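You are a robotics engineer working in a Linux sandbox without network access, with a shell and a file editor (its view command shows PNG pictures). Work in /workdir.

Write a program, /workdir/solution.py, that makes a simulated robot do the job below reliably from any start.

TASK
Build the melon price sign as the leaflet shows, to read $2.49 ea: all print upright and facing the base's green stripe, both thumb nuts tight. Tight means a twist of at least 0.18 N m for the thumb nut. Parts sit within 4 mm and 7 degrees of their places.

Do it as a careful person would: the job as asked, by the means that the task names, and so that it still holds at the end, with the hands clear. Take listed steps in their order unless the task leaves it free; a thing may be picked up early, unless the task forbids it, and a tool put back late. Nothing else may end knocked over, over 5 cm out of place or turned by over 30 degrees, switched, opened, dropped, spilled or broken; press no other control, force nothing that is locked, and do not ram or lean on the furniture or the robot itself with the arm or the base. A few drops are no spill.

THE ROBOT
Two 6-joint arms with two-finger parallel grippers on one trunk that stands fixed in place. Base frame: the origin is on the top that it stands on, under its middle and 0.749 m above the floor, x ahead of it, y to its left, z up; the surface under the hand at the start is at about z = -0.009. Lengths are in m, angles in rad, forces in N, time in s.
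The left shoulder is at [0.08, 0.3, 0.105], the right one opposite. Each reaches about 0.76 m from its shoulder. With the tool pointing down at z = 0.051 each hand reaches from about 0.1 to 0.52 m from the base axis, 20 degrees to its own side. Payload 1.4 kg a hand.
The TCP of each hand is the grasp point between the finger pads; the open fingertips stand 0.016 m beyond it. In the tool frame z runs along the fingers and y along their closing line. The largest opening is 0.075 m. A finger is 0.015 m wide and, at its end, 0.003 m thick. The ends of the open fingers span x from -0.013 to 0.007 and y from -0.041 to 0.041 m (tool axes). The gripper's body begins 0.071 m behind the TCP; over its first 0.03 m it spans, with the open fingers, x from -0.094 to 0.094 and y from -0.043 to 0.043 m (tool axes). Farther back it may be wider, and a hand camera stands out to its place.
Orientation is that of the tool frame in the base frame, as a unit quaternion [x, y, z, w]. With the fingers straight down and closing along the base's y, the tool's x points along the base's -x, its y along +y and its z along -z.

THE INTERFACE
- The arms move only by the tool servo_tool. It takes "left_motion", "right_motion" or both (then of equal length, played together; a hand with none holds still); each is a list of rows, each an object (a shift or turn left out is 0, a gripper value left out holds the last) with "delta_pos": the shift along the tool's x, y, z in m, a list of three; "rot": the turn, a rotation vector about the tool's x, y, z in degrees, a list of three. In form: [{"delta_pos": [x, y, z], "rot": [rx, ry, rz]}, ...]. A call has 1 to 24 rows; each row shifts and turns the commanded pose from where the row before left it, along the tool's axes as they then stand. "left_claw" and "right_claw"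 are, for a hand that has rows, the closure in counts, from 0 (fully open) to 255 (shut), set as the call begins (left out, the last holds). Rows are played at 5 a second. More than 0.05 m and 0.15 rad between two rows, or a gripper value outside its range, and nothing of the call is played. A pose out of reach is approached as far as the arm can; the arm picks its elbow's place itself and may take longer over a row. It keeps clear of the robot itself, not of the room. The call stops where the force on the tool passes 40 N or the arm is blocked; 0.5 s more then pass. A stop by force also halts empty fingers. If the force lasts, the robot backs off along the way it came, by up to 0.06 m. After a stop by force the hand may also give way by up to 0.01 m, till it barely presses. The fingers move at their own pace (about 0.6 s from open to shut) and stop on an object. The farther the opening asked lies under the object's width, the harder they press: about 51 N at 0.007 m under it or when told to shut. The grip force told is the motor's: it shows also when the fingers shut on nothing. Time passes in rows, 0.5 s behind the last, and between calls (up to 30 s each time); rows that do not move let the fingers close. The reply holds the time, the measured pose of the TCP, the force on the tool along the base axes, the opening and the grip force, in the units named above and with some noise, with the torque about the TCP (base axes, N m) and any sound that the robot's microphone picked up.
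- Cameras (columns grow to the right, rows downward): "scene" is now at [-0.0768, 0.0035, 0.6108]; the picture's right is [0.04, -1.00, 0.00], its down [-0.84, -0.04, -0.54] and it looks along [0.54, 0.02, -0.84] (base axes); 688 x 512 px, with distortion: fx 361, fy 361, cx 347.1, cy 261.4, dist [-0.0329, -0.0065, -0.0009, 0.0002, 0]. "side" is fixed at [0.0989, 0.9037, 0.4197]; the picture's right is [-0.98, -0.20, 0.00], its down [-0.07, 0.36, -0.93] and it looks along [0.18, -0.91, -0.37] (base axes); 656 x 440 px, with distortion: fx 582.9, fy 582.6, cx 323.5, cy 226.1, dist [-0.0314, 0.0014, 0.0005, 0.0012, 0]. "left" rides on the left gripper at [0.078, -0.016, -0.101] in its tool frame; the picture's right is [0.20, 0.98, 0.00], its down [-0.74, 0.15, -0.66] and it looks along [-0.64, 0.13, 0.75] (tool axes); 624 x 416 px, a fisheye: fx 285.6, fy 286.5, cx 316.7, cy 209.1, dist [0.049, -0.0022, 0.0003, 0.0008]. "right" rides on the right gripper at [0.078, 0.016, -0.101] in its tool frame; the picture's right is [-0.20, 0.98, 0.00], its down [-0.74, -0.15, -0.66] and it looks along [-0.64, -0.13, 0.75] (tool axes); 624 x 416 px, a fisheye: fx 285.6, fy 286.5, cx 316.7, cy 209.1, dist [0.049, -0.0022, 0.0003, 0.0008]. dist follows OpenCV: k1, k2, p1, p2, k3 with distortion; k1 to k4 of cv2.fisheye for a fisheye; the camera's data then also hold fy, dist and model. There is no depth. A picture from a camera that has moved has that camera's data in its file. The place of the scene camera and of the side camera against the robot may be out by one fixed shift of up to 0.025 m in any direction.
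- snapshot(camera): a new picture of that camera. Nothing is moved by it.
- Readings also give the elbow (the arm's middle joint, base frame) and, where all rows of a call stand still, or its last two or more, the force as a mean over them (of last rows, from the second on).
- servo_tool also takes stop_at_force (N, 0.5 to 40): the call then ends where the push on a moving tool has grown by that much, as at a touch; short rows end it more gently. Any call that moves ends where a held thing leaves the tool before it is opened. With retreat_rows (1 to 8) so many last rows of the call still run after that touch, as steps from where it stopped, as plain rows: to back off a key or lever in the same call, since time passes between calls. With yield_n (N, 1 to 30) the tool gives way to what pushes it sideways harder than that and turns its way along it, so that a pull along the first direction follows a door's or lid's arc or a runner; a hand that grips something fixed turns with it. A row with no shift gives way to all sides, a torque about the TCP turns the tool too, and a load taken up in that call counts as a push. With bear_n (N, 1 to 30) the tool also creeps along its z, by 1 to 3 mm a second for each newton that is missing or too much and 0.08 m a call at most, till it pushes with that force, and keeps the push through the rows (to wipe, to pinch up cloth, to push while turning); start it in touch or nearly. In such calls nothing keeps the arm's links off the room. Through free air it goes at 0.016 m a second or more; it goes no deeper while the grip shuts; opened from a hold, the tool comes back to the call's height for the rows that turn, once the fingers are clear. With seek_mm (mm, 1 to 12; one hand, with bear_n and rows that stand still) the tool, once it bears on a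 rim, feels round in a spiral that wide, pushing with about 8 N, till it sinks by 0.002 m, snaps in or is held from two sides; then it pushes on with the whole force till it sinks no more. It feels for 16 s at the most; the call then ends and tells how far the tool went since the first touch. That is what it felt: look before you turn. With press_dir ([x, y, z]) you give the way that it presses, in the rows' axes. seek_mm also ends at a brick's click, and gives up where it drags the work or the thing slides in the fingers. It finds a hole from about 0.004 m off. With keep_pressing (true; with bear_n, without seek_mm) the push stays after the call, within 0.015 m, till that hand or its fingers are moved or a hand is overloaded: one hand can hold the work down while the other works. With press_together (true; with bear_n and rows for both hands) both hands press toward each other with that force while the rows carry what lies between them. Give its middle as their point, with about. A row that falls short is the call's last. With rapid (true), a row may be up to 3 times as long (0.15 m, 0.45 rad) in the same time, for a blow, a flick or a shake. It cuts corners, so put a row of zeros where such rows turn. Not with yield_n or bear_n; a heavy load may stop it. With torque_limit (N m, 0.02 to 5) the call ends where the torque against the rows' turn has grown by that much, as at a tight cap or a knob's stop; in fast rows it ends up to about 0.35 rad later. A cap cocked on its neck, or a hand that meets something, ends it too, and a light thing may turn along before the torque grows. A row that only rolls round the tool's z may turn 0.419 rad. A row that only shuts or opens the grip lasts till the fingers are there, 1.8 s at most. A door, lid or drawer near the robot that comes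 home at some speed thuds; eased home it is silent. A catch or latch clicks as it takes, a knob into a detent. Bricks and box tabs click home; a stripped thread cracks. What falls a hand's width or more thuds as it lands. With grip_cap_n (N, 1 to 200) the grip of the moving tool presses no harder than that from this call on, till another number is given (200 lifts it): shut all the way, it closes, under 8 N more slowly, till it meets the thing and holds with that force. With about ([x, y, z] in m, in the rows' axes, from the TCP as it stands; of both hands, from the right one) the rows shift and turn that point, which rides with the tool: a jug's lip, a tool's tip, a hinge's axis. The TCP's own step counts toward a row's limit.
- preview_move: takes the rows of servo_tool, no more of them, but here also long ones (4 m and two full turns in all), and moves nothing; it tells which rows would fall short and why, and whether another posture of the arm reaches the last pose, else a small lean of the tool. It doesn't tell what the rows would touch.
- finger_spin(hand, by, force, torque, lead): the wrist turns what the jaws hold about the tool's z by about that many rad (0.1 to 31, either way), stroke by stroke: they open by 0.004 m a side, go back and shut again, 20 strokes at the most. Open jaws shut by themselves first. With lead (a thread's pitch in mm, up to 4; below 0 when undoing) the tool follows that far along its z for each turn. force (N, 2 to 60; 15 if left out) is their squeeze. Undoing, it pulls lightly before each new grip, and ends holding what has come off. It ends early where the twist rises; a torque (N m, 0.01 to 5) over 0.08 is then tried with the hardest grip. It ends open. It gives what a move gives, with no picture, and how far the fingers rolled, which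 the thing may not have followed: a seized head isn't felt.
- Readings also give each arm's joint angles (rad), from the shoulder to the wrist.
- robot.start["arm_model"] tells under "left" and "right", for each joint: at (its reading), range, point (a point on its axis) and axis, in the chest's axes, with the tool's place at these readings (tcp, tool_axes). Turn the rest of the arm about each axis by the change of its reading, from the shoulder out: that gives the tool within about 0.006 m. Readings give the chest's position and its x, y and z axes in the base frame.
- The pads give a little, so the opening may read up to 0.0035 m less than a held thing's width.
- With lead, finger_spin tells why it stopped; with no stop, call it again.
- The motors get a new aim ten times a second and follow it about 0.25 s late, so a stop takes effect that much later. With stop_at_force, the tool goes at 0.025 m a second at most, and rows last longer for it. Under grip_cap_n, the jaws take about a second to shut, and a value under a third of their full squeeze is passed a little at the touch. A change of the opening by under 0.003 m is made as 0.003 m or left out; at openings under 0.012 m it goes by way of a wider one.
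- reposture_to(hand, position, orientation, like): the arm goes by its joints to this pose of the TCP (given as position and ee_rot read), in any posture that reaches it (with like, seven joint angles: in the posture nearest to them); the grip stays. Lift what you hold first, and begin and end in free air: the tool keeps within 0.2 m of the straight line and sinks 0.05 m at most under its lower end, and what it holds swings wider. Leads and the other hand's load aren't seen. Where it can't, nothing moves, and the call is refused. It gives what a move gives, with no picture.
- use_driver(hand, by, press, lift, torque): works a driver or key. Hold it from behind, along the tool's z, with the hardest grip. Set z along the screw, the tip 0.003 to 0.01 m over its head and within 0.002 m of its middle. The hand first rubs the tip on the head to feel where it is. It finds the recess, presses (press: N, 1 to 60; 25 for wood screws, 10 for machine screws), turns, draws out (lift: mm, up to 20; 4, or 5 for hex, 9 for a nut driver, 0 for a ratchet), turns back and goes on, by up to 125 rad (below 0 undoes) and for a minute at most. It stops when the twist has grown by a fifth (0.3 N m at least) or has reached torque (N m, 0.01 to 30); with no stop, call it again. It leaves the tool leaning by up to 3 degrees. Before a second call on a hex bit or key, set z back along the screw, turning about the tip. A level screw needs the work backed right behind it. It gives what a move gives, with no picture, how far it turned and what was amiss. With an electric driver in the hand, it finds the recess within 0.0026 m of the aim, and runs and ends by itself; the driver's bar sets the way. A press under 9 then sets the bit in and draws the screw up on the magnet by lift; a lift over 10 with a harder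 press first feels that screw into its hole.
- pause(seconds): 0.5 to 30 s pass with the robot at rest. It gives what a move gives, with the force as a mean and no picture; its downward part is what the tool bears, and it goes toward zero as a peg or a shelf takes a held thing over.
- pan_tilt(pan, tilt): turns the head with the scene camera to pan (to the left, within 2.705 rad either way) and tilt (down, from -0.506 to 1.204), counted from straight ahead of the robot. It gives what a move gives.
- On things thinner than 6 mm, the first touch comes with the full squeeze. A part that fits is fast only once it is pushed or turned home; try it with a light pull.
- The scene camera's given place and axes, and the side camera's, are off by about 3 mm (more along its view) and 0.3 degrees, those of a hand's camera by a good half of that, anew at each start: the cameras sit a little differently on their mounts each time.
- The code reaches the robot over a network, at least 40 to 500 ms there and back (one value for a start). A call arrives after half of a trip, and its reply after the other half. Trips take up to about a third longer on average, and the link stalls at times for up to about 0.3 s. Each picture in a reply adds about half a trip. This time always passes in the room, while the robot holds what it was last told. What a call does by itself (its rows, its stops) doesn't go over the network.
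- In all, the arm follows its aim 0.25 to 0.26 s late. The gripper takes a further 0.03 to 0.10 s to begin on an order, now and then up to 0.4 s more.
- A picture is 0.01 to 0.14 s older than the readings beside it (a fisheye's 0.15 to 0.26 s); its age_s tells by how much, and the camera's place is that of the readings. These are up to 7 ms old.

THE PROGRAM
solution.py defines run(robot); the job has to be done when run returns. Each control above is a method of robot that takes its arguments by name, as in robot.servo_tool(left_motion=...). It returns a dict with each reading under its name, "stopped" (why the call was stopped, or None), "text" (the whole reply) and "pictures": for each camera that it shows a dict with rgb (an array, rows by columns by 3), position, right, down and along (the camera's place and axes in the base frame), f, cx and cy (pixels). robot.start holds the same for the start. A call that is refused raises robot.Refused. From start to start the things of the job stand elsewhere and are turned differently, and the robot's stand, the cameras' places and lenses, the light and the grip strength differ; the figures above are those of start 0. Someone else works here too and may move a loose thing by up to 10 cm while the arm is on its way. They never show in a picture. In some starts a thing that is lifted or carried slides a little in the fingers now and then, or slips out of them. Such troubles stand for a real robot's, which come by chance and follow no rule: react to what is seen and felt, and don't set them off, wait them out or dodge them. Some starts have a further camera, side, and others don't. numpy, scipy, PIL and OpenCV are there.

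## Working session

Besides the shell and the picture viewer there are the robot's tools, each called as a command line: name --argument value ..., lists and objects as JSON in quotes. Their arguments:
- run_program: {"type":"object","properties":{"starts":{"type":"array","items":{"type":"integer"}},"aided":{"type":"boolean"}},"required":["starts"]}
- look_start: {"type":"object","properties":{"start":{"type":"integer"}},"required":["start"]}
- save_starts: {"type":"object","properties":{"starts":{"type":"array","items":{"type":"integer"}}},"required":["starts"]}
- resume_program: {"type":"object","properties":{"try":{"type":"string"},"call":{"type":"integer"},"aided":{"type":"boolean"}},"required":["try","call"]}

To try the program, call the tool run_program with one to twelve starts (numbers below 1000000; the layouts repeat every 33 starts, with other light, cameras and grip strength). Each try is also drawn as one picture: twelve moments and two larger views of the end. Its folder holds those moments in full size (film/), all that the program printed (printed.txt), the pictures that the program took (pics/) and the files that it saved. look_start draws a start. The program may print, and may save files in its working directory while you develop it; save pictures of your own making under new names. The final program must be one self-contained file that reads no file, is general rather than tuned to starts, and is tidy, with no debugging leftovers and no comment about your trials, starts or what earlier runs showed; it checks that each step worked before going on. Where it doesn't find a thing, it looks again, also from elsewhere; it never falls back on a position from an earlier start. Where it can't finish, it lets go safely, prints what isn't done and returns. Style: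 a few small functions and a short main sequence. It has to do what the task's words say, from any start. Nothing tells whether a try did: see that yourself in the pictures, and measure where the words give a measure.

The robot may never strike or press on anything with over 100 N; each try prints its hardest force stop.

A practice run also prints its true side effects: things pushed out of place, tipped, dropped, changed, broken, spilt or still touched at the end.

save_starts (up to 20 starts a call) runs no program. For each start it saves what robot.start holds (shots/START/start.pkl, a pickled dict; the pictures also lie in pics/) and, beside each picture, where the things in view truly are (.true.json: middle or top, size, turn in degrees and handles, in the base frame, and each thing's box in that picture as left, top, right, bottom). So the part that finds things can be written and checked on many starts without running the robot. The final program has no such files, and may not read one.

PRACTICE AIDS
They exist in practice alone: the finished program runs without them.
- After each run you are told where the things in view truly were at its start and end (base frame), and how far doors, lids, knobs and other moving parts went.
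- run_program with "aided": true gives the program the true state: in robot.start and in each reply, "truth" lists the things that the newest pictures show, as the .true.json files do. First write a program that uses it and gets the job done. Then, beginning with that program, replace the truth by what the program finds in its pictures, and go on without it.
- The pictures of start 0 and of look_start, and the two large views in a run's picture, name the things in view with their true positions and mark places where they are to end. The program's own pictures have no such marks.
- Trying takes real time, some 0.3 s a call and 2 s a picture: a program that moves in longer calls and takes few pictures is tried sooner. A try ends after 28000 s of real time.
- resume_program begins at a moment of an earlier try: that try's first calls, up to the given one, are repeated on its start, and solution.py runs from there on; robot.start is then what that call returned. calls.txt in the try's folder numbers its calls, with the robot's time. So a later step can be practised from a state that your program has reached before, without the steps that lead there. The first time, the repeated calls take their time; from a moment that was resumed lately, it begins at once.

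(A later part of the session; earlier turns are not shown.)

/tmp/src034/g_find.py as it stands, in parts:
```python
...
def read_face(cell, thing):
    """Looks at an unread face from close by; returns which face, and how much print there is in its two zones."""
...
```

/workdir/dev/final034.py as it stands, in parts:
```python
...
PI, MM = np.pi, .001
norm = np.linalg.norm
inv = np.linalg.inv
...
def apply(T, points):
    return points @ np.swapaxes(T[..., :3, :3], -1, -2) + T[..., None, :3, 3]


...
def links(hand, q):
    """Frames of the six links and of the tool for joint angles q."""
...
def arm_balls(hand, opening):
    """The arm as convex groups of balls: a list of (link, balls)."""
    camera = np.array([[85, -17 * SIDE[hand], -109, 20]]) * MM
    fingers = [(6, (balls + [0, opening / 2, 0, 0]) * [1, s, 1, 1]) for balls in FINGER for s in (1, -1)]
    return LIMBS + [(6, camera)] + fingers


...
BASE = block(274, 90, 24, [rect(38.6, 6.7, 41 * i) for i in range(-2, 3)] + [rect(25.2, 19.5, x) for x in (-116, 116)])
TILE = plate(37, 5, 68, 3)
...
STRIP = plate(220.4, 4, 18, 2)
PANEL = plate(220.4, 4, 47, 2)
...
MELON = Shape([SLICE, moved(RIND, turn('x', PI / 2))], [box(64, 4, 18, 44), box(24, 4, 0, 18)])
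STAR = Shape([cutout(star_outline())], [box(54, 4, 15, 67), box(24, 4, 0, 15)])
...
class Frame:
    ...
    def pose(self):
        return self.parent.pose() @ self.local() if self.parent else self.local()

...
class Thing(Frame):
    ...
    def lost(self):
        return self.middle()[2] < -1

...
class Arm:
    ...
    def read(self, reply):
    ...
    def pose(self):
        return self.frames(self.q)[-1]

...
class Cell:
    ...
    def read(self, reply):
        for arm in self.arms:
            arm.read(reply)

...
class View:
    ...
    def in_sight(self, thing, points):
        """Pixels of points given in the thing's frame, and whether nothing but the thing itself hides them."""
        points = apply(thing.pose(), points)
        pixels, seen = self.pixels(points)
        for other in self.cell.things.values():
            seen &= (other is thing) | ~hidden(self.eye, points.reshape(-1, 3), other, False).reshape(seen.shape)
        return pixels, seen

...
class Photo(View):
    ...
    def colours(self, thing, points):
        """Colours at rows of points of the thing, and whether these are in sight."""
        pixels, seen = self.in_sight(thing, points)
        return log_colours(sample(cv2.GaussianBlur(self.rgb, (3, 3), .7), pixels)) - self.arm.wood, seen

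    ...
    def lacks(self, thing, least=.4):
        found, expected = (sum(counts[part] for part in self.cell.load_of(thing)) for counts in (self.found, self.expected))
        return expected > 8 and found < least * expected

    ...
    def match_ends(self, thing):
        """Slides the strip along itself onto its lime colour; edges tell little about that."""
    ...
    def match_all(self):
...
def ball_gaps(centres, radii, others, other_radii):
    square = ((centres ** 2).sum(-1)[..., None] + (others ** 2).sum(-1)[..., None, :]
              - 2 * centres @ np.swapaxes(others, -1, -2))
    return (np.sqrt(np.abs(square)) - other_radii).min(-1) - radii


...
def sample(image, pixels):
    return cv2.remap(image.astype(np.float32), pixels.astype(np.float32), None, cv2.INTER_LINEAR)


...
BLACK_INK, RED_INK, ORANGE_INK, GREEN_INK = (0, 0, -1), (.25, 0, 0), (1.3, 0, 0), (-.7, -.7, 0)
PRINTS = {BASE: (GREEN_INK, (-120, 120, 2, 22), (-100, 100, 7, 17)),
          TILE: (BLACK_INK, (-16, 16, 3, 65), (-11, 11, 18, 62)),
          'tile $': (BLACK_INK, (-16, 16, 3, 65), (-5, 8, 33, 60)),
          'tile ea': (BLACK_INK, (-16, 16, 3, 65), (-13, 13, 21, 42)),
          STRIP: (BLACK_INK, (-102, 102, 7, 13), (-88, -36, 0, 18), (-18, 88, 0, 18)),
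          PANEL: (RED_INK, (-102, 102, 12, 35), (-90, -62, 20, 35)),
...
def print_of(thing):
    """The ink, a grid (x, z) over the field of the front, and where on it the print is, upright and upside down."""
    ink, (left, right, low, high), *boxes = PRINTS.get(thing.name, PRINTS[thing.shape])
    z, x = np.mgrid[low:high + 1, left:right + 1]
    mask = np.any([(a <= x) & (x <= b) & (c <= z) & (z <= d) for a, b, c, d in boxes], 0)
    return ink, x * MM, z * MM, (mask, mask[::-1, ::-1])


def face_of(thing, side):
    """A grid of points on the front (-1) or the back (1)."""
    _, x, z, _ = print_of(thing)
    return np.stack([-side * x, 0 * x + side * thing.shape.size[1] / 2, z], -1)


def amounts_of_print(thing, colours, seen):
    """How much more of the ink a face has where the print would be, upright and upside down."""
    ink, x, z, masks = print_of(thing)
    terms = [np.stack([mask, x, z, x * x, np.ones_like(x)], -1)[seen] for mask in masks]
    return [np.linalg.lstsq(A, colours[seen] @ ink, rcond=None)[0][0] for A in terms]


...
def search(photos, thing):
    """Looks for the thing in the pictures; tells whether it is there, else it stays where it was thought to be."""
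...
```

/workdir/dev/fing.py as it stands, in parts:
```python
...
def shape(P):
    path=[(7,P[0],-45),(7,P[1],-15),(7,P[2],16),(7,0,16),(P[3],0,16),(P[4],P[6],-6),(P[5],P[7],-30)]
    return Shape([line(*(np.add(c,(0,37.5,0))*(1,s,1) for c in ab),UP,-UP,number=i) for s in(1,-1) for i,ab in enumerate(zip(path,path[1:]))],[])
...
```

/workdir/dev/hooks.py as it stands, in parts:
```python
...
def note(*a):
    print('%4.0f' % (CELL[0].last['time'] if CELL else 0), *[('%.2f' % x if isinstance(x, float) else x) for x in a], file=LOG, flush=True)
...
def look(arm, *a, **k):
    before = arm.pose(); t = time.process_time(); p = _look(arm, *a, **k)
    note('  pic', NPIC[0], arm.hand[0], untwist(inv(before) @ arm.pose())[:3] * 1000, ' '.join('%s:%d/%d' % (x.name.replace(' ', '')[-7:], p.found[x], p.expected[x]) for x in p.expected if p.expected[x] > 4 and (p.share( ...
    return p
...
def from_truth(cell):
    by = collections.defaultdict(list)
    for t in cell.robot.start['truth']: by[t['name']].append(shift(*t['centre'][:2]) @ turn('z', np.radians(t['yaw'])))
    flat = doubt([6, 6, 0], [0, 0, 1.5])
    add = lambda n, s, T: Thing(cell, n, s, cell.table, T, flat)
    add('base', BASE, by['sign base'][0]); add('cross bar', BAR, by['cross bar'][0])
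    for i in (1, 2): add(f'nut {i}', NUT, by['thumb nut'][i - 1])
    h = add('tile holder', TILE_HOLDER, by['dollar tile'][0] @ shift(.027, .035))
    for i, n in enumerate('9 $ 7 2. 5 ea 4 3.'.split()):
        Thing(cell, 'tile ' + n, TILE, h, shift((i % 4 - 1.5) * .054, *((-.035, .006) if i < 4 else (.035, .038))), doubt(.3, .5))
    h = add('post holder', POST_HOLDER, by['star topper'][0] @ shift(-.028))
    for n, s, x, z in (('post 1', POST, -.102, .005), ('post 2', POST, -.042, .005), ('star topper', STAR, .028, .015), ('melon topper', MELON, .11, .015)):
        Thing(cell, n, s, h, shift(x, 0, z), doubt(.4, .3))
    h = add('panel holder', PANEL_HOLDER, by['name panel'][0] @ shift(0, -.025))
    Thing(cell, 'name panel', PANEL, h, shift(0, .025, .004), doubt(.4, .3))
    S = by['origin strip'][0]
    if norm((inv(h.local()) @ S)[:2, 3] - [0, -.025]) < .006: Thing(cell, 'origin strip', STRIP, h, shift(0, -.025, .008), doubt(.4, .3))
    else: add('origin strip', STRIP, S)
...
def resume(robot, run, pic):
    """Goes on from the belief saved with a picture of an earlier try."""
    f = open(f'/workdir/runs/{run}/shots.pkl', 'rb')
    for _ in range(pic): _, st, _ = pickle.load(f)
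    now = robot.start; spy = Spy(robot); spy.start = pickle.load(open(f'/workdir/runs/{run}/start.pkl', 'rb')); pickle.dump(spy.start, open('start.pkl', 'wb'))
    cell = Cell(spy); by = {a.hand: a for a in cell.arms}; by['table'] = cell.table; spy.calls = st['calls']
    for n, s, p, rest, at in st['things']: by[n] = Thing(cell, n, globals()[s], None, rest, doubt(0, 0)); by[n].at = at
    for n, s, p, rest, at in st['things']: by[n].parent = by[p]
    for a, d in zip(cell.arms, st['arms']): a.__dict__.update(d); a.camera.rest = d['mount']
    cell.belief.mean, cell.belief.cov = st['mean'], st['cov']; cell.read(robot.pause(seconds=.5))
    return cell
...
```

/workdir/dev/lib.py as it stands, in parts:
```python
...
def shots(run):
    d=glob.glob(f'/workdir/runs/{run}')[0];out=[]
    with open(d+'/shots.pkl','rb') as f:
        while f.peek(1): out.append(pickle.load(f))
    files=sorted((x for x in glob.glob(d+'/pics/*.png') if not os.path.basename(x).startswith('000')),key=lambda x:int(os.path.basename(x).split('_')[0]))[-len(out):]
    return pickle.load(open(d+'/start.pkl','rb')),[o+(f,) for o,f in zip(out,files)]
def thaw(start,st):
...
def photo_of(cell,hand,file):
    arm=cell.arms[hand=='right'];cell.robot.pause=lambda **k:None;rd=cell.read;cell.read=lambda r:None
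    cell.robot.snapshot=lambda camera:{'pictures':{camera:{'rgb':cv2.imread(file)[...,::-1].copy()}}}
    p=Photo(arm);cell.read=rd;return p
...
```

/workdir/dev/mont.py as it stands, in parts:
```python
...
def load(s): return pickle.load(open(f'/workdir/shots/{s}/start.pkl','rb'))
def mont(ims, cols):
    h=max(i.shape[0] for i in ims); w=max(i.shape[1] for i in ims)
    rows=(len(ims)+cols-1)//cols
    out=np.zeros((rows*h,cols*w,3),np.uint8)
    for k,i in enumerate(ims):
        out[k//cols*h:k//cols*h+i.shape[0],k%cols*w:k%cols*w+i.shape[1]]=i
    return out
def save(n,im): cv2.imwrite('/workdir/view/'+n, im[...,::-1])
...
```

```bash
cd /workdir/dev; cat > faces.py <<'E'
from lib import *
import re
out=[]
for d in sorted(glob.glob('/workdir/runs/03[05]_*')):
    if not os.path.exists(d+'/log.txt'): continue
    L=open(d+'/log.txt').read().split('\n');S=None
    for i,l in enumerate(L):
        m=re.search(r'FACE (.*?) (-?1).00',l)
        if m and 'ink' in L[i+1]:
            n=int(L[i-1].split()[2])
            if S is None: start,S=shots(os.path.basename(d))
            h,st,_,f=S[n-1];out.append((os.path.basename(d),n,m[1],int(m[2]),h,st,f,L[i+1]))
pickle.dump(out,open('/tmp/faces.pkl','wb'));print(len(out),collections.Counter(o[2] for o in out))
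E
python faces.py
cat > faces2.py <<'E'
from lib import *
F=[o for o in pickle.load(open('/tmp/faces.pkl','rb')) if o[2]=='origin strip'];ims=[]
for run,n,name,side,h,st,f,l in F:
    cell=thaw(pickle.load(open(f'/workdir/runs/{run}/start.pkl','rb')),st);p=photo_of(cell,h,f);cell.read=lambda r:None;t=cell.things[name];p=look(p.arm,t)
    z,x=np.mgrid[26:-8:-1/3,-120:120:1/3]*MM
    px,seen=p.in_sight(t,np.stack([-side*x,0*x+side*.002,z],-1));im=sample(p.rgb,px);im=255*(im/255)**.6
    im[~seen]=im[~seen]*.5+[0,0,90];im[[24,78],::6]=(255,0,255);im=np.ascontiguousarray(im.astype(np.uint8))
    a=amounts_of_print(t,*p.colours(t,face_of(t,side)))
    cv2.putText(im,'%s %s %.2f %.2f'%(run[1:3],run[-3:],*a),(3,14),0,.5,(255,255,255),1);ims.append(im)
save('g.png',mont(ims,2))
E
python faces2.py
```

```text
50 Counter({'origin strip': 27, 'base': 23})
```

View /workdir/view/g.png

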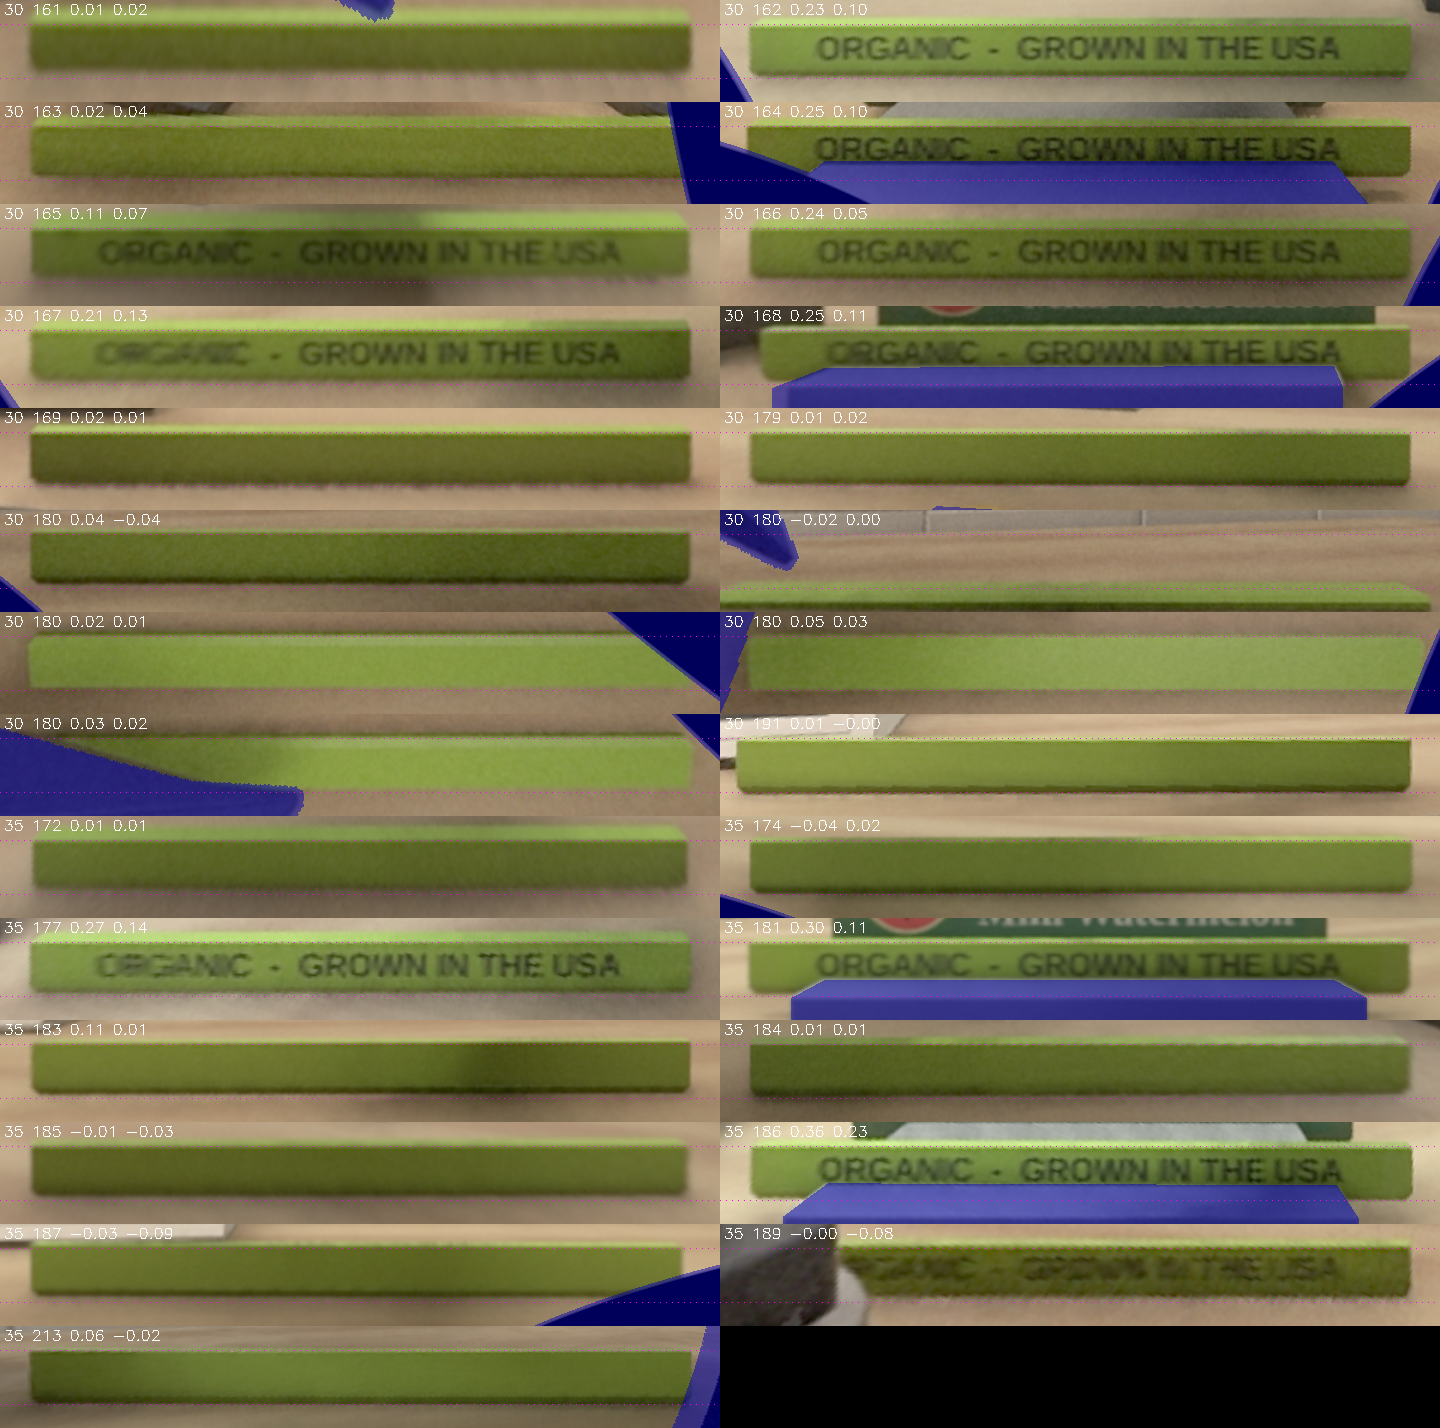

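```bash
cd /workdir/dev; cat > faces3.py <<'E'
from lib import *
out=[];rng=np.random.default_rng(0)
for d in sorted(glob.glob('/workdir/runs/03[05]_*'))[int(sys.argv[1])::2]:
    run=os.path.basename(d)
    if not os.path.exists(d+'/shots.pkl') or run=='030_start180': continue
    start,S=shots(run);L=open(d+'/log.txt').read().split('\n');nf=[int(L[i-1].split()[2]) for i,l in enumerate(L) if 'FACE origin' in l][0];nb=[int(L[i-1].split()[2]) for i,l in enumerate(L) if 'FACE base' in l][-1];last={}
    for n,(h,st,_,f) in enumerate(S,1):
        if n<=nb: continue
        q=st['arms'][h=='right']['q']
        if h in last and norm(q-last[h])<.3 and n!=nf: continue
        last[h]=q;cell=thaw(start,st);arm=cell.arms[h=='right'];eye=arm.camera.pose()[:,3];p=None
        for name,t in cell.things.items():
            if t.shape not in PRINTS or name in('tile 7','tile 5','tile 3.') or t.lost() or (t.shape is STRIP and n<nf): continue
            e=(inv(t.pose())@eye)[:3];det=abs(e[1])/(e@e);side=np.sign(e[1])
            if det<2: continue
            if p is None: p=photo_of(cell,h,f);cell.read=lambda r:None;m=False
            w=det*p.in_sight(t,face_of(t,side)[::3,::3])[1].mean()**3
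            if w<1.2: continue
            if not m: p.match_all();m=True
            if t.shape is STRIP: p.match_ends(t)
            if p.lacks(t): continue
            z,x=np.mgrid[-5:75,-125:126]*MM
            c,seen=p.colours(t,np.stack([-side*x,0*x+side*t.shape.size[1]/2,z],-1))
            front=side<0
            if t.shape is STRIP:
                if n==nf: front=(inv(thaw(start,S[n][1]).things[name].pose())@eye)[1]<0
                if run in('035_start183','035_start189'): front=not front
            out.append((run,n,name,front,w,c.astype(np.float16),seen,n==nf,t.parent in cell.arms))
pickle.dump(out,open(f'/tmp/faces3_{sys.argv[1]}.pkl','wb'));print(collections.Counter((o[2],bool(o[3])) for o in out))
E
python faces3.py 0 & python faces3.py 1; wait
```

```text
Counter({('star topper', True): 71, ('melon topper', True): 70, ('tile $', True): 32, ('tile 2.', True): 32, ('tile 4', True): 32, ('name panel', True): 31, ('origin strip', True): 27, ('tile ea', True): 24, ('base', True): 22, ('tile 9', True): 20, ('tile $', False): 20, ('origin strip', False): 18, ('name panel', False): 15, ('melon topper', False): 14, ('tile 2.', False): 13, ('tile 9', False): 12, ('tile 4', False): 9, ('base', False): 6, ('tile ea', False): 6, ('star topper', False): 6})
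Counter({('melon topper', True): 74, ('star topper', True): 72, ('tile 4', True): 46, ('tile 2.', True): 38, ('tile ea', True): 37, ('name panel', True): 36, ('tile $', True): 32, ('origin strip', True): 28, ('name panel', False): 28, ('star topper', False): 27, ('tile 9', True): 26, ('base', True): 25, ('melon topper', False): 25, ('origin strip', False): 19, ('tile $', False): 14, ('tile 2.', False): 13, ('tile 4', False): 12, ('tile 9', False): 11, ('tile ea', False): 11, ('base', False): 10})
```

```bash
cd /workdir; W=170 ./lk 035_start185 "PLAN nut 2" "xxxx" nut2 | grep -v "choose\|RAISE" | head -60
```

```text
1630 PLAN nut 2 call 1346 [('right', [0.0, 0.013], -20)] 3.83
392r 393r 394r 1644 right hand out of reach, approached as far as the arm can: row 2 (row 2: the arm would meet the robot's body; short by 0.006 m and 0.017 rad)
1646 right hand out of reach, approached as far as the arm can: row 1 (row 1: the arm would meet the robot's body; short by 0.014 m and 0.035 rad)
1647 right hand out of reach, approached as far as the arm can: row 1 (row 1: the arm would meet the robot's body; short by 0.009 m and 0.017 rad)
1648 right hand out of reach, approached as far as the arm can: row 1 (row 1: the arm would meet the robot's body; short by 0.009 m and 0.017 rad)
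395r 1649 right hand out of reach, approached as far as the arm can: row 1 (row 1: the arm would meet the robot's body; short by 0.011 m and 0.017 rad)
1651 right hand out of reach, approached as far as the arm can: row 1 (row 1: the arm would meet the robot's body; short by 0.01 m and 0.017 rad)
1651 right hand out of reach, approached as far as the arm can: row 1 (row 1: the arm would meet the robot's body; short by 0.011 m and 0.017 rad)
1652 right hand out of reach, approached as far as the arm can: row 1 (row 1: the arm would meet the robot's body; short by 0.011 m and 0.017 rad)
1655 GRIP 0.00
1658 SETBACK the nut 2 is not between the fingers
1737 PLAN nut 2 call 1422 [('right', [0.0, 0.013], -20)] 4.16
412r 413r 414r 1777 right hand out of reach, approached as far as the arm can: row 1 (row 1: the arm would meet the robot's body; short by 0.007 m and 0.017 rad)
1778 right hand out of reach, approached as far as the arm can: row 1 (row 1: the arm would meet the robot's body; short by 0.01 m and 0.017 rad)
1779 right hand out of reach, approached as far as the arm can: row 1 (row 1: the arm would meet the robot's body; short by 0.011 m and 0.017 rad)
1780 right hand out of reach, approached as far as the arm can: row 1 (row 1: the arm would meet the robot's body; short by 0.011 m and 0.017 rad)
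415r 1782 right hand out of reach, approached as far as the arm can: row 1 (row 1: the arm would meet the robot's body; short by 0.01 m and 0.017 rad)
1783 right hand out of reach, approached as far as the arm can: row 1 (row 1: the arm would meet the robot's body; short by 0.01 m and 0.017 rad)
1784 right hand out of reach, approached as far as the arm can: row 1 (row 1: the arm would meet the robot's body; short by 0.01 m and 0.017 rad)
1784 right hand out of reach, approached as far as the arm can: row 1 (row 1: the arm would meet the robot's body; short by 0.01 m and 0.017 rad)
1787 GRIP 0.00
1790 SETBACK the nut 2 is not between the fingers
1902 moved nut 2 [5. 21.6 4.8 21.7] [-0.6 0.5 -0.6 -23.7 70.9 -24.3]
1932 PLAN nut 2 call 1514 [('right', [0.0, 0.013], -25)] 4.10
436r 437r 1955 right hand out of reach, approached as far as the arm can: row 4 (row 4: the arm would meet the robot's body; short by 0.009 m and 0.017 rad)
1957 right hand out of reach, approached as far as the arm can: row 1 (row 1: the arm would meet the robot's body; short by 0.01 m and 0.017 rad)
1958 right hand out of reach, approached as far as the arm can: row 1 (row 1: the arm would meet the robot's body; short by 0.01 m and 0.017 rad)
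1959 right hand out of reach, approached as far as the arm can: row 1 (row 1: the arm would meet the robot's body; short by 0.01 m and 0.017 rad)
438r 1961 right hand out of reach, approached as far as the arm can: row 1 (row 1: the arm would meet the robot's body; short by 0.011 m and 0.017 rad)
1962 right hand out of reach, approached as far as the arm can: row 1 (row 1: the arm would meet the robot's body; short by 0.011 m and 0.017 rad)
1963 right hand out of reach, approached as far as the arm can: row 1 (row 1: the arm would meet the robot's body; short by 0.011 m and 0.017 rad)
1963 right hand out of reach, approached as far as the arm can: row 1 (row 1: the arm would meet the robot's body; short by 0.011 m and 0.017 rad)
439r 1965 right hand out of reach, approached as far as the arm can: row 1 (row 1: the arm would meet the robot's body; short by 0.012 m and 0.017 rad)
1966 right hand out of reach, approached as far as the arm can: row 1 (row 1: the arm would meet the robot's body; short by 0.012 m and 0.017 rad)
1967 right hand out of reach, approached as far as the arm can: row 1 (row 1: the arm would meet the robot's body; short by 0.012 m and 0.017 rad)
1968 right hand out of reach, approached as far as the arm can: row 1 (row 1: the arm would meet the robot's body; short by 0.012 m and 0.017 rad)
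1971 GRIP 0.00
1973 SETBACK the nut 2 is not between the fingers
455l 456l 457r 2108 moved nut 2 [3.1 16.7 2.8 16.7] [-0.6 -1.4 2.5 65.7 19.9 21.3]
2111 PLAN nut 2 call 1608 [('right', [0.0, 0.013], -20)] 4.03
459r 460r 461r 2142 moved post 1 [6.7 14.9 4.9 15.4] [-0.3 -0.7 -0. 1.2 -7.2 -84.7]
462r 2142 right hand out of reach, approached as far as the arm can: row 1 (row 1: the arm would meet the robot's body; short by 0.006 m and 0.017 rad)
2144 right hand out of reach, approached as far as the arm can: row 1 (row 1: the arm would meet the robot's body; short by 0.014 m and 0.035 rad)
2145 right hand out of reach, approached as far as the arm can: row 1 (row 1: the arm would meet the robot's body; short by 0.008 m and 0.017 rad)
2145 right hand out of reach, approached as far as the arm can: row 1 (row 1: the arm would meet the robot's body; short by 0.008 m and 0.017 rad)
2148 GRIP 0.00
2153 SETBACK the nut 2 is not between the fingers
2290 PLAN nut 2 call 1696 [('right', [0.0, 0.013], -25)] 3.68
483r 484r 2311 right hand out of reach, approached as far as the arm can: row 3 (row 3: the arm would meet the robot's body; short by 0.006 m and 0.017 rad)
2313 right hand out of reach, approached as far as the arm can: row 1 (row 1: the arm would meet the robot's body; short by 0.009 m and 0.017 rad)
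2314 right hand out of reach, approached as far as the arm can: row 1 (row 1: the arm would meet the robot's body; short by 0.01 m and 0.017 rad)
2314 right hand out of reach, approached as far as the arm can: row 1 (row 1: the arm would meet the robot's body; short by 0.009 m and 0.017 rad)
485r 2316 right hand out of reach, approached as far as the arm can: row 1 (row 1: the arm would meet the robot's body; short by 0.01 m and 0.017 rad)
2318 right hand out of reach, approached as far as the arm can: row 1 (row 1: the arm would meet the robot's body; short by 0.011 m and 0.017 rad)
2318 right hand out of reach, approached as far as the arm can: row 1 (row 1: the arm would meet the robot's body; short by 0.01 m and 0.017 rad)
2319 right hand out of reach, approached as far as the arm can: row 1 (row 1: the arm would meet the robot's body; short by 0.01 m and 0.017 rad)
486r 2321 right hand out of reach, approached as far as the arm can: row 1 (row 1: the arm would meet the robot's body; short by 0.011 m and 0.035 rad)
2322 right hand out of reach, approached as far as the arm can: row 1 (row 1: the arm would meet the robot's body; short by 0.011 m and 0.035 rad)
2323 right hand out of reach, approached as far as the arm can: row 1 (row 1: the arm would meet the robot's body; short by 0.011 m and 0.035 rad)
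2324 right hand out of reach, approached as far as the arm can: row 1 (row 1: the arm would meet the robot's body; short by 0.012 m and 0.035 rad)
```

```bash
cd /workdir/dev; cat > faces4.py <<'E'
from lib import *
D=sum((pickle.load(open(f'/tmp/faces3_{k}.pkl','rb')) for k in(0,1)),[])
SH={'base':BASE,'origin strip':STRIP,'name panel':PANEL,'melon topper':MELON,'star topper':STAR}
class T: pass
def test(label,only=None):
    print(label);R=collections.defaultdict(list)
    for run,n,name,front,w,c,seen,main,held in D:
        t=T();t.name=name;t.shape=SH.get(name,TILE)
        if only and t.shape not in only: continue
        _,x,z,_=print_of(t);i,j=np.round(z/MM).astype(int)+5,np.round(x/MM).astype(int)+125
        a=amounts_of_print(t,c[i,j].astype(np.float32),seen[i,j]);R[name,bool(front)].append((max(a),a[0]-a[1],run[1:3]+run[-3:]+':%d'%n+'*'*main))
    for name in sorted({k[0] for k in R}):
        f,b=sorted(R[name,True]),sorted(R[name,False],reverse=True);u=sorted(r[1] for r in f)
        print('  %-12s'%name,'F',*['%.2f(%s)'%(r[0],r[2]) for r in f[:3]],'med %.2f'%f[len(f)//2][0],'| B',*['%.2f(%s)'%(r[0],r[2]) for r in b[:3]],'| up',np.array(u[:3]),'%.2f'%np.median(u))
if __name__=='__main__':
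    test('now')
    _a=amounts_of_print
    for k in (9,11,15):
      for lo,hi in ((2,16),(3,15)):
        PRINTS[STRIP]=(BLACK_INK,(-102,102,lo,hi),(-88,-36,6,12),(-18,88,6,12))
        def amounts_of_print(thing, colours, seen):
            ink, x, z, masks = print_of(thing)
            level=cv2.morphologyEx(np.where(seen,colours@ink,9),cv2.MORPH_TOPHAT,np.ones((k,k)))
            return [level[seen&m].mean()-level[seen&~m].mean() for m in masks]
        test(f'tophat {k} {lo}',[STRIP])
E
python faces4.py; cd ../runs; grep -c "meet the robot" 03[05]_*/log.txt | grep -v ":0"; grep -h "out of reach" 03[05]_*/log.txt | grep -o "(row [0-9]*: [^;]*" | sed 's/row [0-9]*//' | sort | uniq -c
```

```text
now
  base         F 0.26(30163:89) 0.39(30191:369) 0.40(35184:224) med 0.51 | B 0.02(35189:80) 0.01(30165:98) 0.01(30165:24) | up [0. 0. 0.] 0.00
  melon topper F 0.20(35174:548) 0.21(35187:286) 0.22(35185:152) med 0.26 | B 0.02(30179:615) 0.02(35177:583) 0.02(35183:708) | up [0.13 0.18 0.18] 0.20
  name panel   F 0.13(35181:416) 0.15(30161:268) 0.20(35185:504) med 0.28 | B 0.04(30168:521) 0.00(35172:546) 0.00(35187:541) | up [0.1  0.12 0.17] 0.23
  origin strip F -0.00(35189:231*) 0.06(35185:458) 0.07(35186:259) med 0.15 | B 0.11(35183:197*) 0.06(35213:205*) 0.04(30163:234*) | up [0.02 0.03 0.04] 0.12
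  star topper  F 0.15(35187:48) 0.15(35181:39) 0.15(35184:55) med 0.19 | B 0.00(35177:587) 0.00(30168:689) 0.00(35183:656) | up [-0.01 -0.01 -0.01] 0.01
  tile $       F 0.29(35185:601) 0.30(35213:441) 0.31(35185:436) med 0.43 | B 0.04(35187:27) 0.02(30179:151) 0.02(30161:201) | up [0.41 0.43 0.43] 0.59
  tile 2.      F -0.02(35184:62) 0.04(30169:335) 0.06(35184:464) med 0.17 | B -0.05(30169:215*) -0.05(30165:46) -0.06(30168:519) | up [0.12 0.14 0.15] 0.21
  tile 4       F 0.16(35181:98) 0.16(30163:384) 0.16(30164:132) med 0.27 | B -0.02(35172:128) -0.03(35172:158) -0.04(30179:115) | up [0.07 0.08 0.09] 0.14
  tile 9       F 0.35(30164:132) 0.37(35181:122) 0.40(35184:464) med 0.50 | B -0.04(35172:194) -0.06(30164:437) -0.06(30168:525) | up [0.17 0.21 0.21] 0.28
  tile ea      F 0.31(35185:87) 0.33(35184:464) 0.34(35185:601) med 0.43 | B -0.04(35187:141) -0.05(35174:419) -0.07(35177:362) | up [0.17 0.18 0.18] 0.23
tophat 9 2
  origin strip F 0.06(35186:259) 0.06(35189:231*) 0.06(30164:229*) med 0.14 | B 0.03(30161:200*) 0.01(30166:274) 0.00(35177:472) | up [-0.    0.01  0.01] 0.03
tophat 9 3
  origin strip F 0.04(30164:497) 0.05(30164:229*) 0.06(35186:259) med 0.14 | B 0.03(30161:200*) 0.01(30166:274) 0.01(35177:472) | up [-0.    0.01  0.01] 0.03
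tophat 11 2
  origin strip F 0.07(30164:229*) 0.07(35186:259) 0.07(35189:231*) med 0.17 | B 0.03(30161:200*) 0.01(30166:274) 0.01(35177:472) | up [0.   0.   0.01] 0.03
tophat 11 3
  origin strip F 0.04(30164:497) 0.06(35189:231*) 0.06(30164:229*) med 0.15 | B 0.03(30161:200*) 0.01(30166:274) 0.01(35177:472) | up [0.   0.01 0.01] 0.03
tophat 15 2
  origin strip F 0.06(30164:497) 0.08(35183:664) 0.08(35186:259) med 0.17 | B 0.05(30161:200*) 0.01(30166:274) 0.00(30179:272) | up [0.01 0.01 0.02] 0.03
tophat 15 3
  origin strip F 0.04(30164:497) 0.07(35183:664) 0.07(35189:231*) med 0.15 | B 0.03(30161:200*) 0.01(30166:274) 0.00(35177:472) | up [0.01 0.01 0.02] 0.03
030_start164/log.txt:2
035_start172/log.txt:11
035_start185/log.txt:90
      1 (: joint 4 at its end (1 is at the shoulder)
      1 (: the arm can't take that pose from this posture
    103 (: the arm would meet the robot's body
```

```bash
cd /workdir/dev; cat > faces5.py <<'E'
exec(open('faces4.py').read().split("if __name__")[0])
def hat(thing,colours,seen,k):
    ink=print_of(thing)[0];return cv2.morphologyEx(np.where(seen,colours@ink,9),cv2.MORPH_TOPHAT,np.ones(k))
for lo,hi,a,b in ((2,16,6,12),(1,17,7,11)):
  PRINTS[STRIP]=(BLACK_INK,(-102,102,lo,hi),(-88,-36,a,b),(-18,88,a,b))
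  for k in ((11,11),(11,5),(11,1)):
    def amounts_of_print(thing, colours, seen):
        level=hat(thing,colours,seen,k)
        return [level[seen&m].mean()-np.median(level[seen&~m]) for m in print_of(thing)[3]]
    test(f'A {k} {lo}',[STRIP]+[TILE]*(k==(11,11) and lo==2))
  k=(11,11)
  def amounts_of_print(thing, colours, seen):
        level=hat(thing,colours,seen,k)
        return [np.median(level[seen&m])-np.median(level[seen&~m]) for m in print_of(thing)[3]]
  test(f'B {k} {lo}',[STRIP])
def amounts_of_print(thing, colours, seen):
        level=colours@print_of(thing)[0]
        return [level[seen&m].mean()-np.median(level[seen&~m]) for m in print_of(thing)[3]]
test('plain',[BASE,PANEL,MELON,STAR])
E
python faces5.py 2>&1 | grep -v Warn
```

```text
  return [level[seen&m].mean()-np.median(level[seen&~m]) for m in print_of(thing)[3]]
  ret = ret.dtype.type(ret / rcount)
A (11, 11) 2
  origin strip F 0.09(35186:259) 0.10(35189:231*) 0.11(30164:497) med 0.20 | B 0.04(30161:200*) 0.02(35177:472) 0.02(30166:274) | up [-0.    0.    0.01] 0.02
  tile $       F 0.28(35185:601) 0.30(35185:483) 0.31(35185:436) med 0.46 | B 0.06(35187:27) 0.04(30169:215*) 0.02(35172:323) | up [0.25 0.27 0.27] 0.41
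  tile 2.      F 0.24(35213:441) 0.24(35185:601) 0.25(35184:62) med 0.33 | B 0.03(30169:215*) 0.01(35177:48) 0.01(35189:80) | up [0.03 0.04 0.04] 0.07
  tile 4       F 0.36(35213:484) 0.37(35213:486) 0.44(35185:483) med 0.56 | B 0.01(35172:128) 0.01(30179:115) 0.01(35177:72) | up [-0.    0.04  0.04] 0.06
  tile 9       F 0.51(30162:124) 0.52(35185:528) 0.53(30167:203*) med 0.59 | B 0.01(30164:364) 0.01(30165:134) 0.01(30179:187) | up [0.07 0.07 0.09] 0.11
  tile ea      F 0.33(35185:601) 0.40(35184:464) 0.40(35185:87) med 0.54 | B 0.01(35187:141) 0.01(35177:362) 0.01(30165:191) | up [0.1  0.1  0.11] 0.14
A (11, 5) 2
  origin strip F 0.08(35186:259) 0.10(35189:231*) 0.10(30164:229*) med 0.21 | B 0.05(30161:200*) 0.02(35177:472) 0.02(30166:274) | up [-0.    0.    0.01] 0.02
A (11, 1) 2
  origin strip F 0.04(30164:229*) 0.07(35186:259) 0.11(35189:231*) med 0.21 | B 0.06(30161:200*) 0.02(30166:274) 0.02(35177:472) | up [-0.  0.  0.] 0.02
B (11, 11) 2
  origin strip F 0.06(35186:259) 0.09(35189:231*) 0.09(30164:229*) med 0.21 | B 0.04(30161:200*) 0.02(35177:472) 0.02(30166:274) | up [-0.    0.    0.01] 0.03
A (11, 11) 1
  origin strip F 0.11(30164:229*) 0.11(35186:259) 0.13(35189:231*) med 0.23 | B 0.05(30161:200*) 0.02(35172:261*) 0.02(30166:274) | up [-0.  0.  0.] 0.02
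A (11, 5) 1
  origin strip F 0.08(30164:229*) 0.09(35186:259) 0.13(35189:231*) med 0.23 | B 0.05(30161:200*) 0.02(35172:261*) 0.02(35177:472) | up [-0.01  0.    0.  ] 0.02
A (11, 1) 1
  origin strip F 0.03(30164:229*) 0.08(35186:259) 0.14(35189:231*) med 0.23 | B 0.06(30161:200*) 0.03(35172:261*) 0.02(35177:472) | up [-0.01 -0.    0.  ] 0.02
B (11, 11) 1
  origin strip F 0.07(30164:229*) 0.08(35186:259) 0.12(35189:231*) med 0.23 | B 0.04(30161:200*) 0.02(35172:261*) 0.02(30166:274) | up [0.   0.01 0.01] 0.03
plain
  base         F 0.29(30163:89) 0.46(30191:369) 0.48(35184:224) med 0.63 | B 0.02(30164:364) 0.02(35189:80) 0.01(30165:98) | up [0. 0. 0.] 0.00
  melon topper F 0.26(35174:548) 0.29(35187:139) 0.29(35187:286) med 0.33 | B 0.03(30169:521) 0.03(35177:583) 0.03(30169:523) | up [0.4  0.47 0.48] 0.53
  name panel   F 0.17(35181:416) 0.26(30161:268) 0.28(30169:506) med 0.34 | B nan(35172:546) 0.04(30179:322) 0.03(30168:521) | up [0.15 0.24 0.28] nan
  star topper  F 0.15(30163:381) 0.15(35187:295) 0.15(35187:48) med 0.20 | B 0.00(35177:587) 0.00(30165:521) 0.00(35177:526) | up [-0.01 -0.01 -0.01] 0.00
```

```bash
cd /workdir; ./ed <<'E'
@@ g sub
(-102, 102, 7, 13), (-88, -36, 0, 18), (-18, 88, 0, 18)),
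==
(-102, 102, 1, 17), (-88, -36, 7, 11), (-18, 88, 7, 11)),
@@ g span
def print_of(thing):
==
def face_of(thing, side):
==
def print_of(thing):
    """The ink, a grid (x, z) over the field of the front, and where on it the print is."""
    ink, (left, right, low, high), *boxes = PRINTS.get(thing.name, PRINTS[thing.shape])
    z, x = np.mgrid[low:high + 1, left:right + 1]
    return ink, x * MM, z * MM, np.any([(a <= x) & (x <= b) & (c <= z) & (z <= d) for a, b, c, d in boxes], 0)


@@ g span
def amounts_of_print(thing, colours, seen):
==
def face_views(arm, thing):
==
def read_print(thing, colours, seen):
    """How much ink a face has where the print would be, and whether that is upside down.

    Of black ink only thin strokes count, since shadows are dark too."""
    def amount(zone):
        return np.sum(level[seen & zone] - np.median(level[seen & ~zone])) / max(np.sum(seen & zone), 1)

    ink, _, _, upright = print_of(thing)
    level, upturned = colours @ ink, upright[::-1, ::-1]
    if ink is BLACK_INK:
        level = cv2.morphologyEx(np.where(seen, level, level.max()), cv2.MORPH_TOPHAT, np.ones((11, 11)))
    return max(amount(upright), amount(upturned)), amount(upturned & ~upright) > amount(upright & ~upturned)


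@@ g sub
returns which face, and how much print there is in its two zones."""
==
returns which face, how much print it has and whether upside down."""
@@ g sub
            return side, amounts_of_print(thing, *photo.colours(thing, face_of(thing, side)))
==
            return side, *read_print(thing, *photo.colours(thing, face_of(thing, side)))
@@ g span
    side, (upright, upside_down) = read_face(cell, thing)
==
    if printed != (side < 0):
==
    for _ in range(3):
        side, amount, upside_down = read_face(cell, thing)
        note('ink', amount, upside_down)
        if not .045 < amount < .115:
            break
    printed, reversible = amount > .08, thing.fallen and thing.shape in (TILE, STRIP, PANEL)
@@ g sub
upside_down > upright:
==
upside_down:
E
grep -n "def face_of" -B8 src/g_find.py | head -12; grep -n "printed, rev" -A3 src/g_find.py
cd dev; sed -i 's/a=amounts_of_print(t,c\[i,j\].astype(np.float32),seen\[i,j\]);R\[name,bool(front)\].append((max(a),a\[0\]-a\[1\],/a=read_print(t,c[i,j].astype(np.float32),seen[i,j]);R[name,bool(front)].append((a[0],1.-a[1],/' faces4.py; python faces4.py
```

```text
220-
221-def print_of(thing):
222-    """The ink, a grid (x, z) over the field of the front, and where on it the print is."""
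223-    ink, (left, right, low, high), *boxes = PRINTS.get(thing.name, PRINTS[thing.shape])
224-    z, x = np.mgrid[low:high + 1, left:right + 1]
225-    return ink, x * MM, z * MM, np.any([(a <= x) & (x <= b) & (c <= z) & (z <= d) for a, b, c, d in boxes], 0)
226-
227-
228:def face_of(thing, side):
284:    printed, reversible = amount > .08, thing.fallen and thing.shape in (TILE, STRIP, PANEL)
285-    if printed != (side < 0):
286-        thing.reverse('z')
287-    if printed and reversible and upside_down:
now
  base         F 0.29(30163:89) 0.46(30191:369) 0.48(35184:224) med 0.63 | B 0.02(30164:364) 0.02(35189:80) 0.01(30165:98) | up [1. 1. 1.] 1.00
  melon topper F 0.26(35174:548) 0.29(35187:139) 0.29(35187:286) med 0.33 | B 0.03(30169:521) 0.03(35177:583) 0.03(30169:523) | up [1. 1. 1.] 1.00
  name panel   F 0.17(35181:416) 0.26(30161:268) 0.28(30169:506) med 0.34 | B 0.04(30179:322) 0.03(35172:546) 0.03(30168:521) | up [1. 1. 1.] 1.00
  origin strip F 0.11(30164:229*) 0.11(35186:259) 0.13(35189:231*) med 0.23 | B 0.05(30161:200*) 0.02(35172:261*) 0.02(30166:274) | up [1. 1. 1.] 1.00
  star topper  F 0.15(30163:381) 0.15(35187:295) 0.15(35187:48) med 0.20 | B 0.00(35177:587) 0.00(30165:521) 0.00(35177:526) | up [0. 0. 0.] 1.00
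  tile $       F 0.28(35185:601) 0.30(35185:483) 0.31(35185:436) med 0.46 | B 0.06(35187:27) 0.04(30169:215*) 0.02(35172:323) | up [1. 1. 1.] 1.00
  tile 2.      F 0.24(35213:441) 0.24(35185:601) 0.25(35184:62) med 0.33 | B 0.03(30169:215*) 0.01(35177:48) 0.01(35189:80) | up [0. 0. 0.] 1.00
  tile 4       F 0.36(35213:484) 0.37(35213:486) 0.44(35185:483) med 0.56 | B 0.01(35172:128) 0.01(30179:115) 0.01(35177:72) | up [0. 0. 0.] 1.00
  tile 9       F 0.51(30162:124) 0.52(35185:528) 0.53(30167:203*) med 0.59 | B 0.01(30164:364) 0.01(30165:134) 0.01(30179:187) | up [0. 0. 1.] 1.00
  tile ea      F 0.33(35185:601) 0.40(35184:464) 0.40(35185:87) med 0.54 | B 0.01(35187:141) 0.01(35177:362) 0.01(30165:191) | up [1. 1. 1.] 1.00Traceback (most recent call last):
  File "/workdir/dev/faces4.py", line 17, in <module>
    _a=amounts_of_print
       ^^^^^^^^^^^^^^^^
NameError: name 'amounts_of_print' is not defined
```

```bash
cd /workdir/dev; cat >> lib.py <<'E'
def raises(run):
    d=f'/workdir/runs/{run}';out=[]
    with open(d+'/raises.pkl','rb') as f:
        while f.peek(1): out.append(pickle.load(f))
    return pickle.load(open(d+'/start.pkl','rb')),out
E
cat > /tmp/t1.py <<'E'
import sys;sys.path.insert(0,'/workdir/dev')
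from lib import *
for run in('035_start185','035_start172'):
  start,R=raises(run)
  for a,st,n in R:
    if 'nut' not in a[0] and 'held' not in a[0]: continue
    cell=thaw(start,st);arm=cell.arms[run[-1]=='5'];F=links(arm.hand,arm.q);G=[(apply(F[l],b[:,:3]),b[:,3]) for l,b in arm_balls(arm.hand,.043)]
    print(a[0][-14:],arm.q,(cell.things['nut 2'].pose()-arm.foot)[:2,3]*1000,np.round([1000*ball_gaps(*g,*G[0]).min() for g in G[3:]]),np.round([1000*ball_gaps(*g,*G[1]).min() for g in G[3:9]]))
E
python /tmp/t1.py; cd ..; W=170 ./lk 035_start172 "PLAN nut 2" "STEP" nut2 | grep -v "choose" | sed 's/out of reach, approached as far as the arm can//' | head -30
```

```text
en the fingers [ 1.12 -0.52  2.36  1.38 -0.27 -1.77] [77.03 99.66] [100.  64.  40.  67.  87. 121.  82.  30.  82.  21.] [ 94.  68.  48.  81.  96. 140.]
en the fingers [ 1.15 -0.52  2.33  1.43 -0.27 -1.79] [77.09 99.76] [108.  70.  45.  71.  92. 125.  80.  28.  80.  25.] [ 98.  71.  49.  82.  99. 142.]
en the fingers [ 1.31 -0.51  2.32  1.45 -0.32 -1.8 ] [78.18 99.75] [109.  72.  44.  71.  91. 121.  80.  29.  81.  25.] [ 99.  72.  50.  82.  98. 139.]
en the fingers [ 1.   -0.54  2.27  1.43 -0.02  1.38] [77.35 99.85] [121.  82.  57.  82. 105. 117.  34.  84.  34.  85.] [107.  81.  58.  89. 102. 113.]
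en the fingers [ 1.24 -0.54  2.33  1.42 -0.28 -1.67] [ 75.64 101.44] [107.  71.  41.  69.  88. 116.  79.  27.  79.  22.] [ 99.  72.  50.  82.  94. 131.]
en the fingers [ 1.04 -0.51  2.31  1.42 -0.15 -1.76] [ 76.53 100.92] [113.  75.  50.  77. 102. 139.  84.  33.  84.  30.] [102.  76.  54.  86. 107. 152.]
en the fingers [ 0.83 -0.56  2.29  1.43  0.08  1.57] [ 76.64 100.87] [116.  78.  53.  78. 102. 116.  32.  82.  30.  83.] [104.  78.  55.  87. 103. 119.]
en the fingers [ 0.8  -0.57  2.31  1.42  0.25  1.62] [ 61.45 114.06] [112.  75.  45.  73.  92.  98.  30.  81.  26.  82.] [102.  75.  53.  84.  96. 108.]
en the fingers [ 1.15 -0.53  2.27  1.42  0.06  1.1 ] [ 60.78 114.28] [122.  84.  48.  73.  91.  87.  24.  72.  24.  74.] [108.  83.  47.  78.  86.  78.]
en the fingers [ 1.4  -0.54  2.33  1.43 -0.28 -1.72] [ 60.68 115.16] [107.  70.  42.  69.  88. 119.  79.  28.  79.  23.] [ 98.  71.  49.  81.  95. 135.]
m is held back [-1.34  0.96  0.75  1.5  -0.17  1.38] [  54.58 -473.02] [389. 379. 358. 393. 394. 410. 373. 425. 353. 425.] [168. 177. 180. 213. 198. 222.]
2052 PLAN nut 2 call 1521 [('left', [0.0, 0.013], -20)] 4.61
2060 left hand : row 23 (row 23: the arm would meet the robot's body; short by 0.016 m and 0.017 rad)
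2066 left hand : row 1 (row 1: the arm would meet the robot's body; short by 0.026 m and 0.052 rad)
447l 448l 2074 left hand : row 4 (row 4: the arm would meet the robot's body; short by 0.005 m and 0.052 rad)
2076 left hand : row 2 (row 2: the arm would meet the robot's body; short by 0.003 m and 0.052 rad)
2077 left hand : row 2 (row 2: the arm would meet the robot's body; short by 0.003 m and 0.052 rad)
449l 2080 left hand : row 1 (row 1: the arm would meet the robot's body; short by 0.007 m and 0.035 rad)
2082 left hand : row 4 (row 4: the arm would meet the robot's body; short by 0.003 m and 0.052 rad)
2086 RAISE the left arm is held back fetch/pick/take_hold/approach/settle/steer/drive
2086 SETBACK the left arm is held back
2086 left hand : row 7 (row 7: joint 4 at its end (1 is at the shoulder); short by 0.025 m and 0.052 rad)
2095 PLAN nut 2 call 1545 [('left', [0.0, 0.013], -20)] 4.92
450l 451l 452l 453l 2125 left hand : row 2 (row 2: the arm would meet the robot's body; short by 0.011 m and 0.035 rad)
2127 left hand : row 1 (row 1: the arm would meet the robot's body; short by 0.008 m and 0.017 rad)
2128 left hand : row 1 (row 1: the arm would meet the robot's body; short by 0.01 m and 0.017 rad)
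2128 left hand : row 1 (row 1: the arm would meet the robot's body; short by 0.01 m and 0.035 rad)
2131 GRIP 24.80
454l 27/31 2136 PLAN nut 2 call 1574 [('left', [0.0, 0.015], -23)] 2.57
455l 28/30 2146 .. [-4.2 -2.4 19.8] [-4.2 -2.4 19.8] [0.2, -3.3, 1.6]
456l 28/30 2157 moved post 2 [7.3 24.3 7.3 27.8] [-1.4 -3.2 0.7 -9.2 6.7 -105.4]
457r 34/35 2157 .. [-3.7 -2.1 19. ] [-3.7 -1.9 19. ] [1.4, -2.7, 1.5]
458l 28/30 459r 33/34 2166 .. [0.4 0.2 8. ] [0.4 0.1 8. ] [0.9, -3.1, 1.2]
2166 STEP 0
```

```bash
cd /workdir/dev; cat > faces5.py <<'E'
exec(open('faces4.py').read().split("def test")[0])
import warnings;warnings.simplefilter('ignore')
R=collections.defaultdict(list)
for run,n,name,front,w,c,seen,main,held in D:
    t=T();t.name=name;t.shape=SH.get(name,TILE)
    if not front or t.shape not in(TILE,STRIP,PANEL): continue
    ink,x,z,m=print_of(t);i,j=np.round(z/MM).astype(int)+5,np.round(x/MM).astype(int)+125;c,s=c[i,j].astype(np.float32),seen[i,j];level=c@ink;f=m[::-1,::-1]
    if ink is BLACK_INK: level=cv2.morphologyEx(np.where(s,level,level.max()),cv2.MORPH_TOPHAT,np.ones((11,11)))
    co=lambda m:np.corrcoef(level[s],m[s])[0,1];md=lambda m:level[s&m].mean()-level[s&~m].mean()
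    R[name].append((co(m)-co(f),md(m)-md(f)))
for k,v in R.items(): v=np.sort(v,0);print(k,(v[:3]/np.median(v,0)).T.round(2).tolist())
E
python faces5.py
```

```text
tile 4 [[0.32, 0.7, 0.73], [0.32, 0.57, 0.61]]
tile $ [[0.77, 0.88, 0.88], [0.63, 0.64, 0.67]]
tile 2. [[0.63, 0.66, 0.66], [0.49, 0.52, 0.52]]
tile ea [[0.89, 0.94, 0.96], [0.66, 0.7, 0.74]]
name panel [[nan, nan, nan], [nan, nan, nan]]
tile 9 [[0.58, 0.59, 0.59], [0.48, 0.52, 0.52]]
origin strip [[0.15, 0.2, 0.2], [-0.01, 0.17, 0.29]]
```

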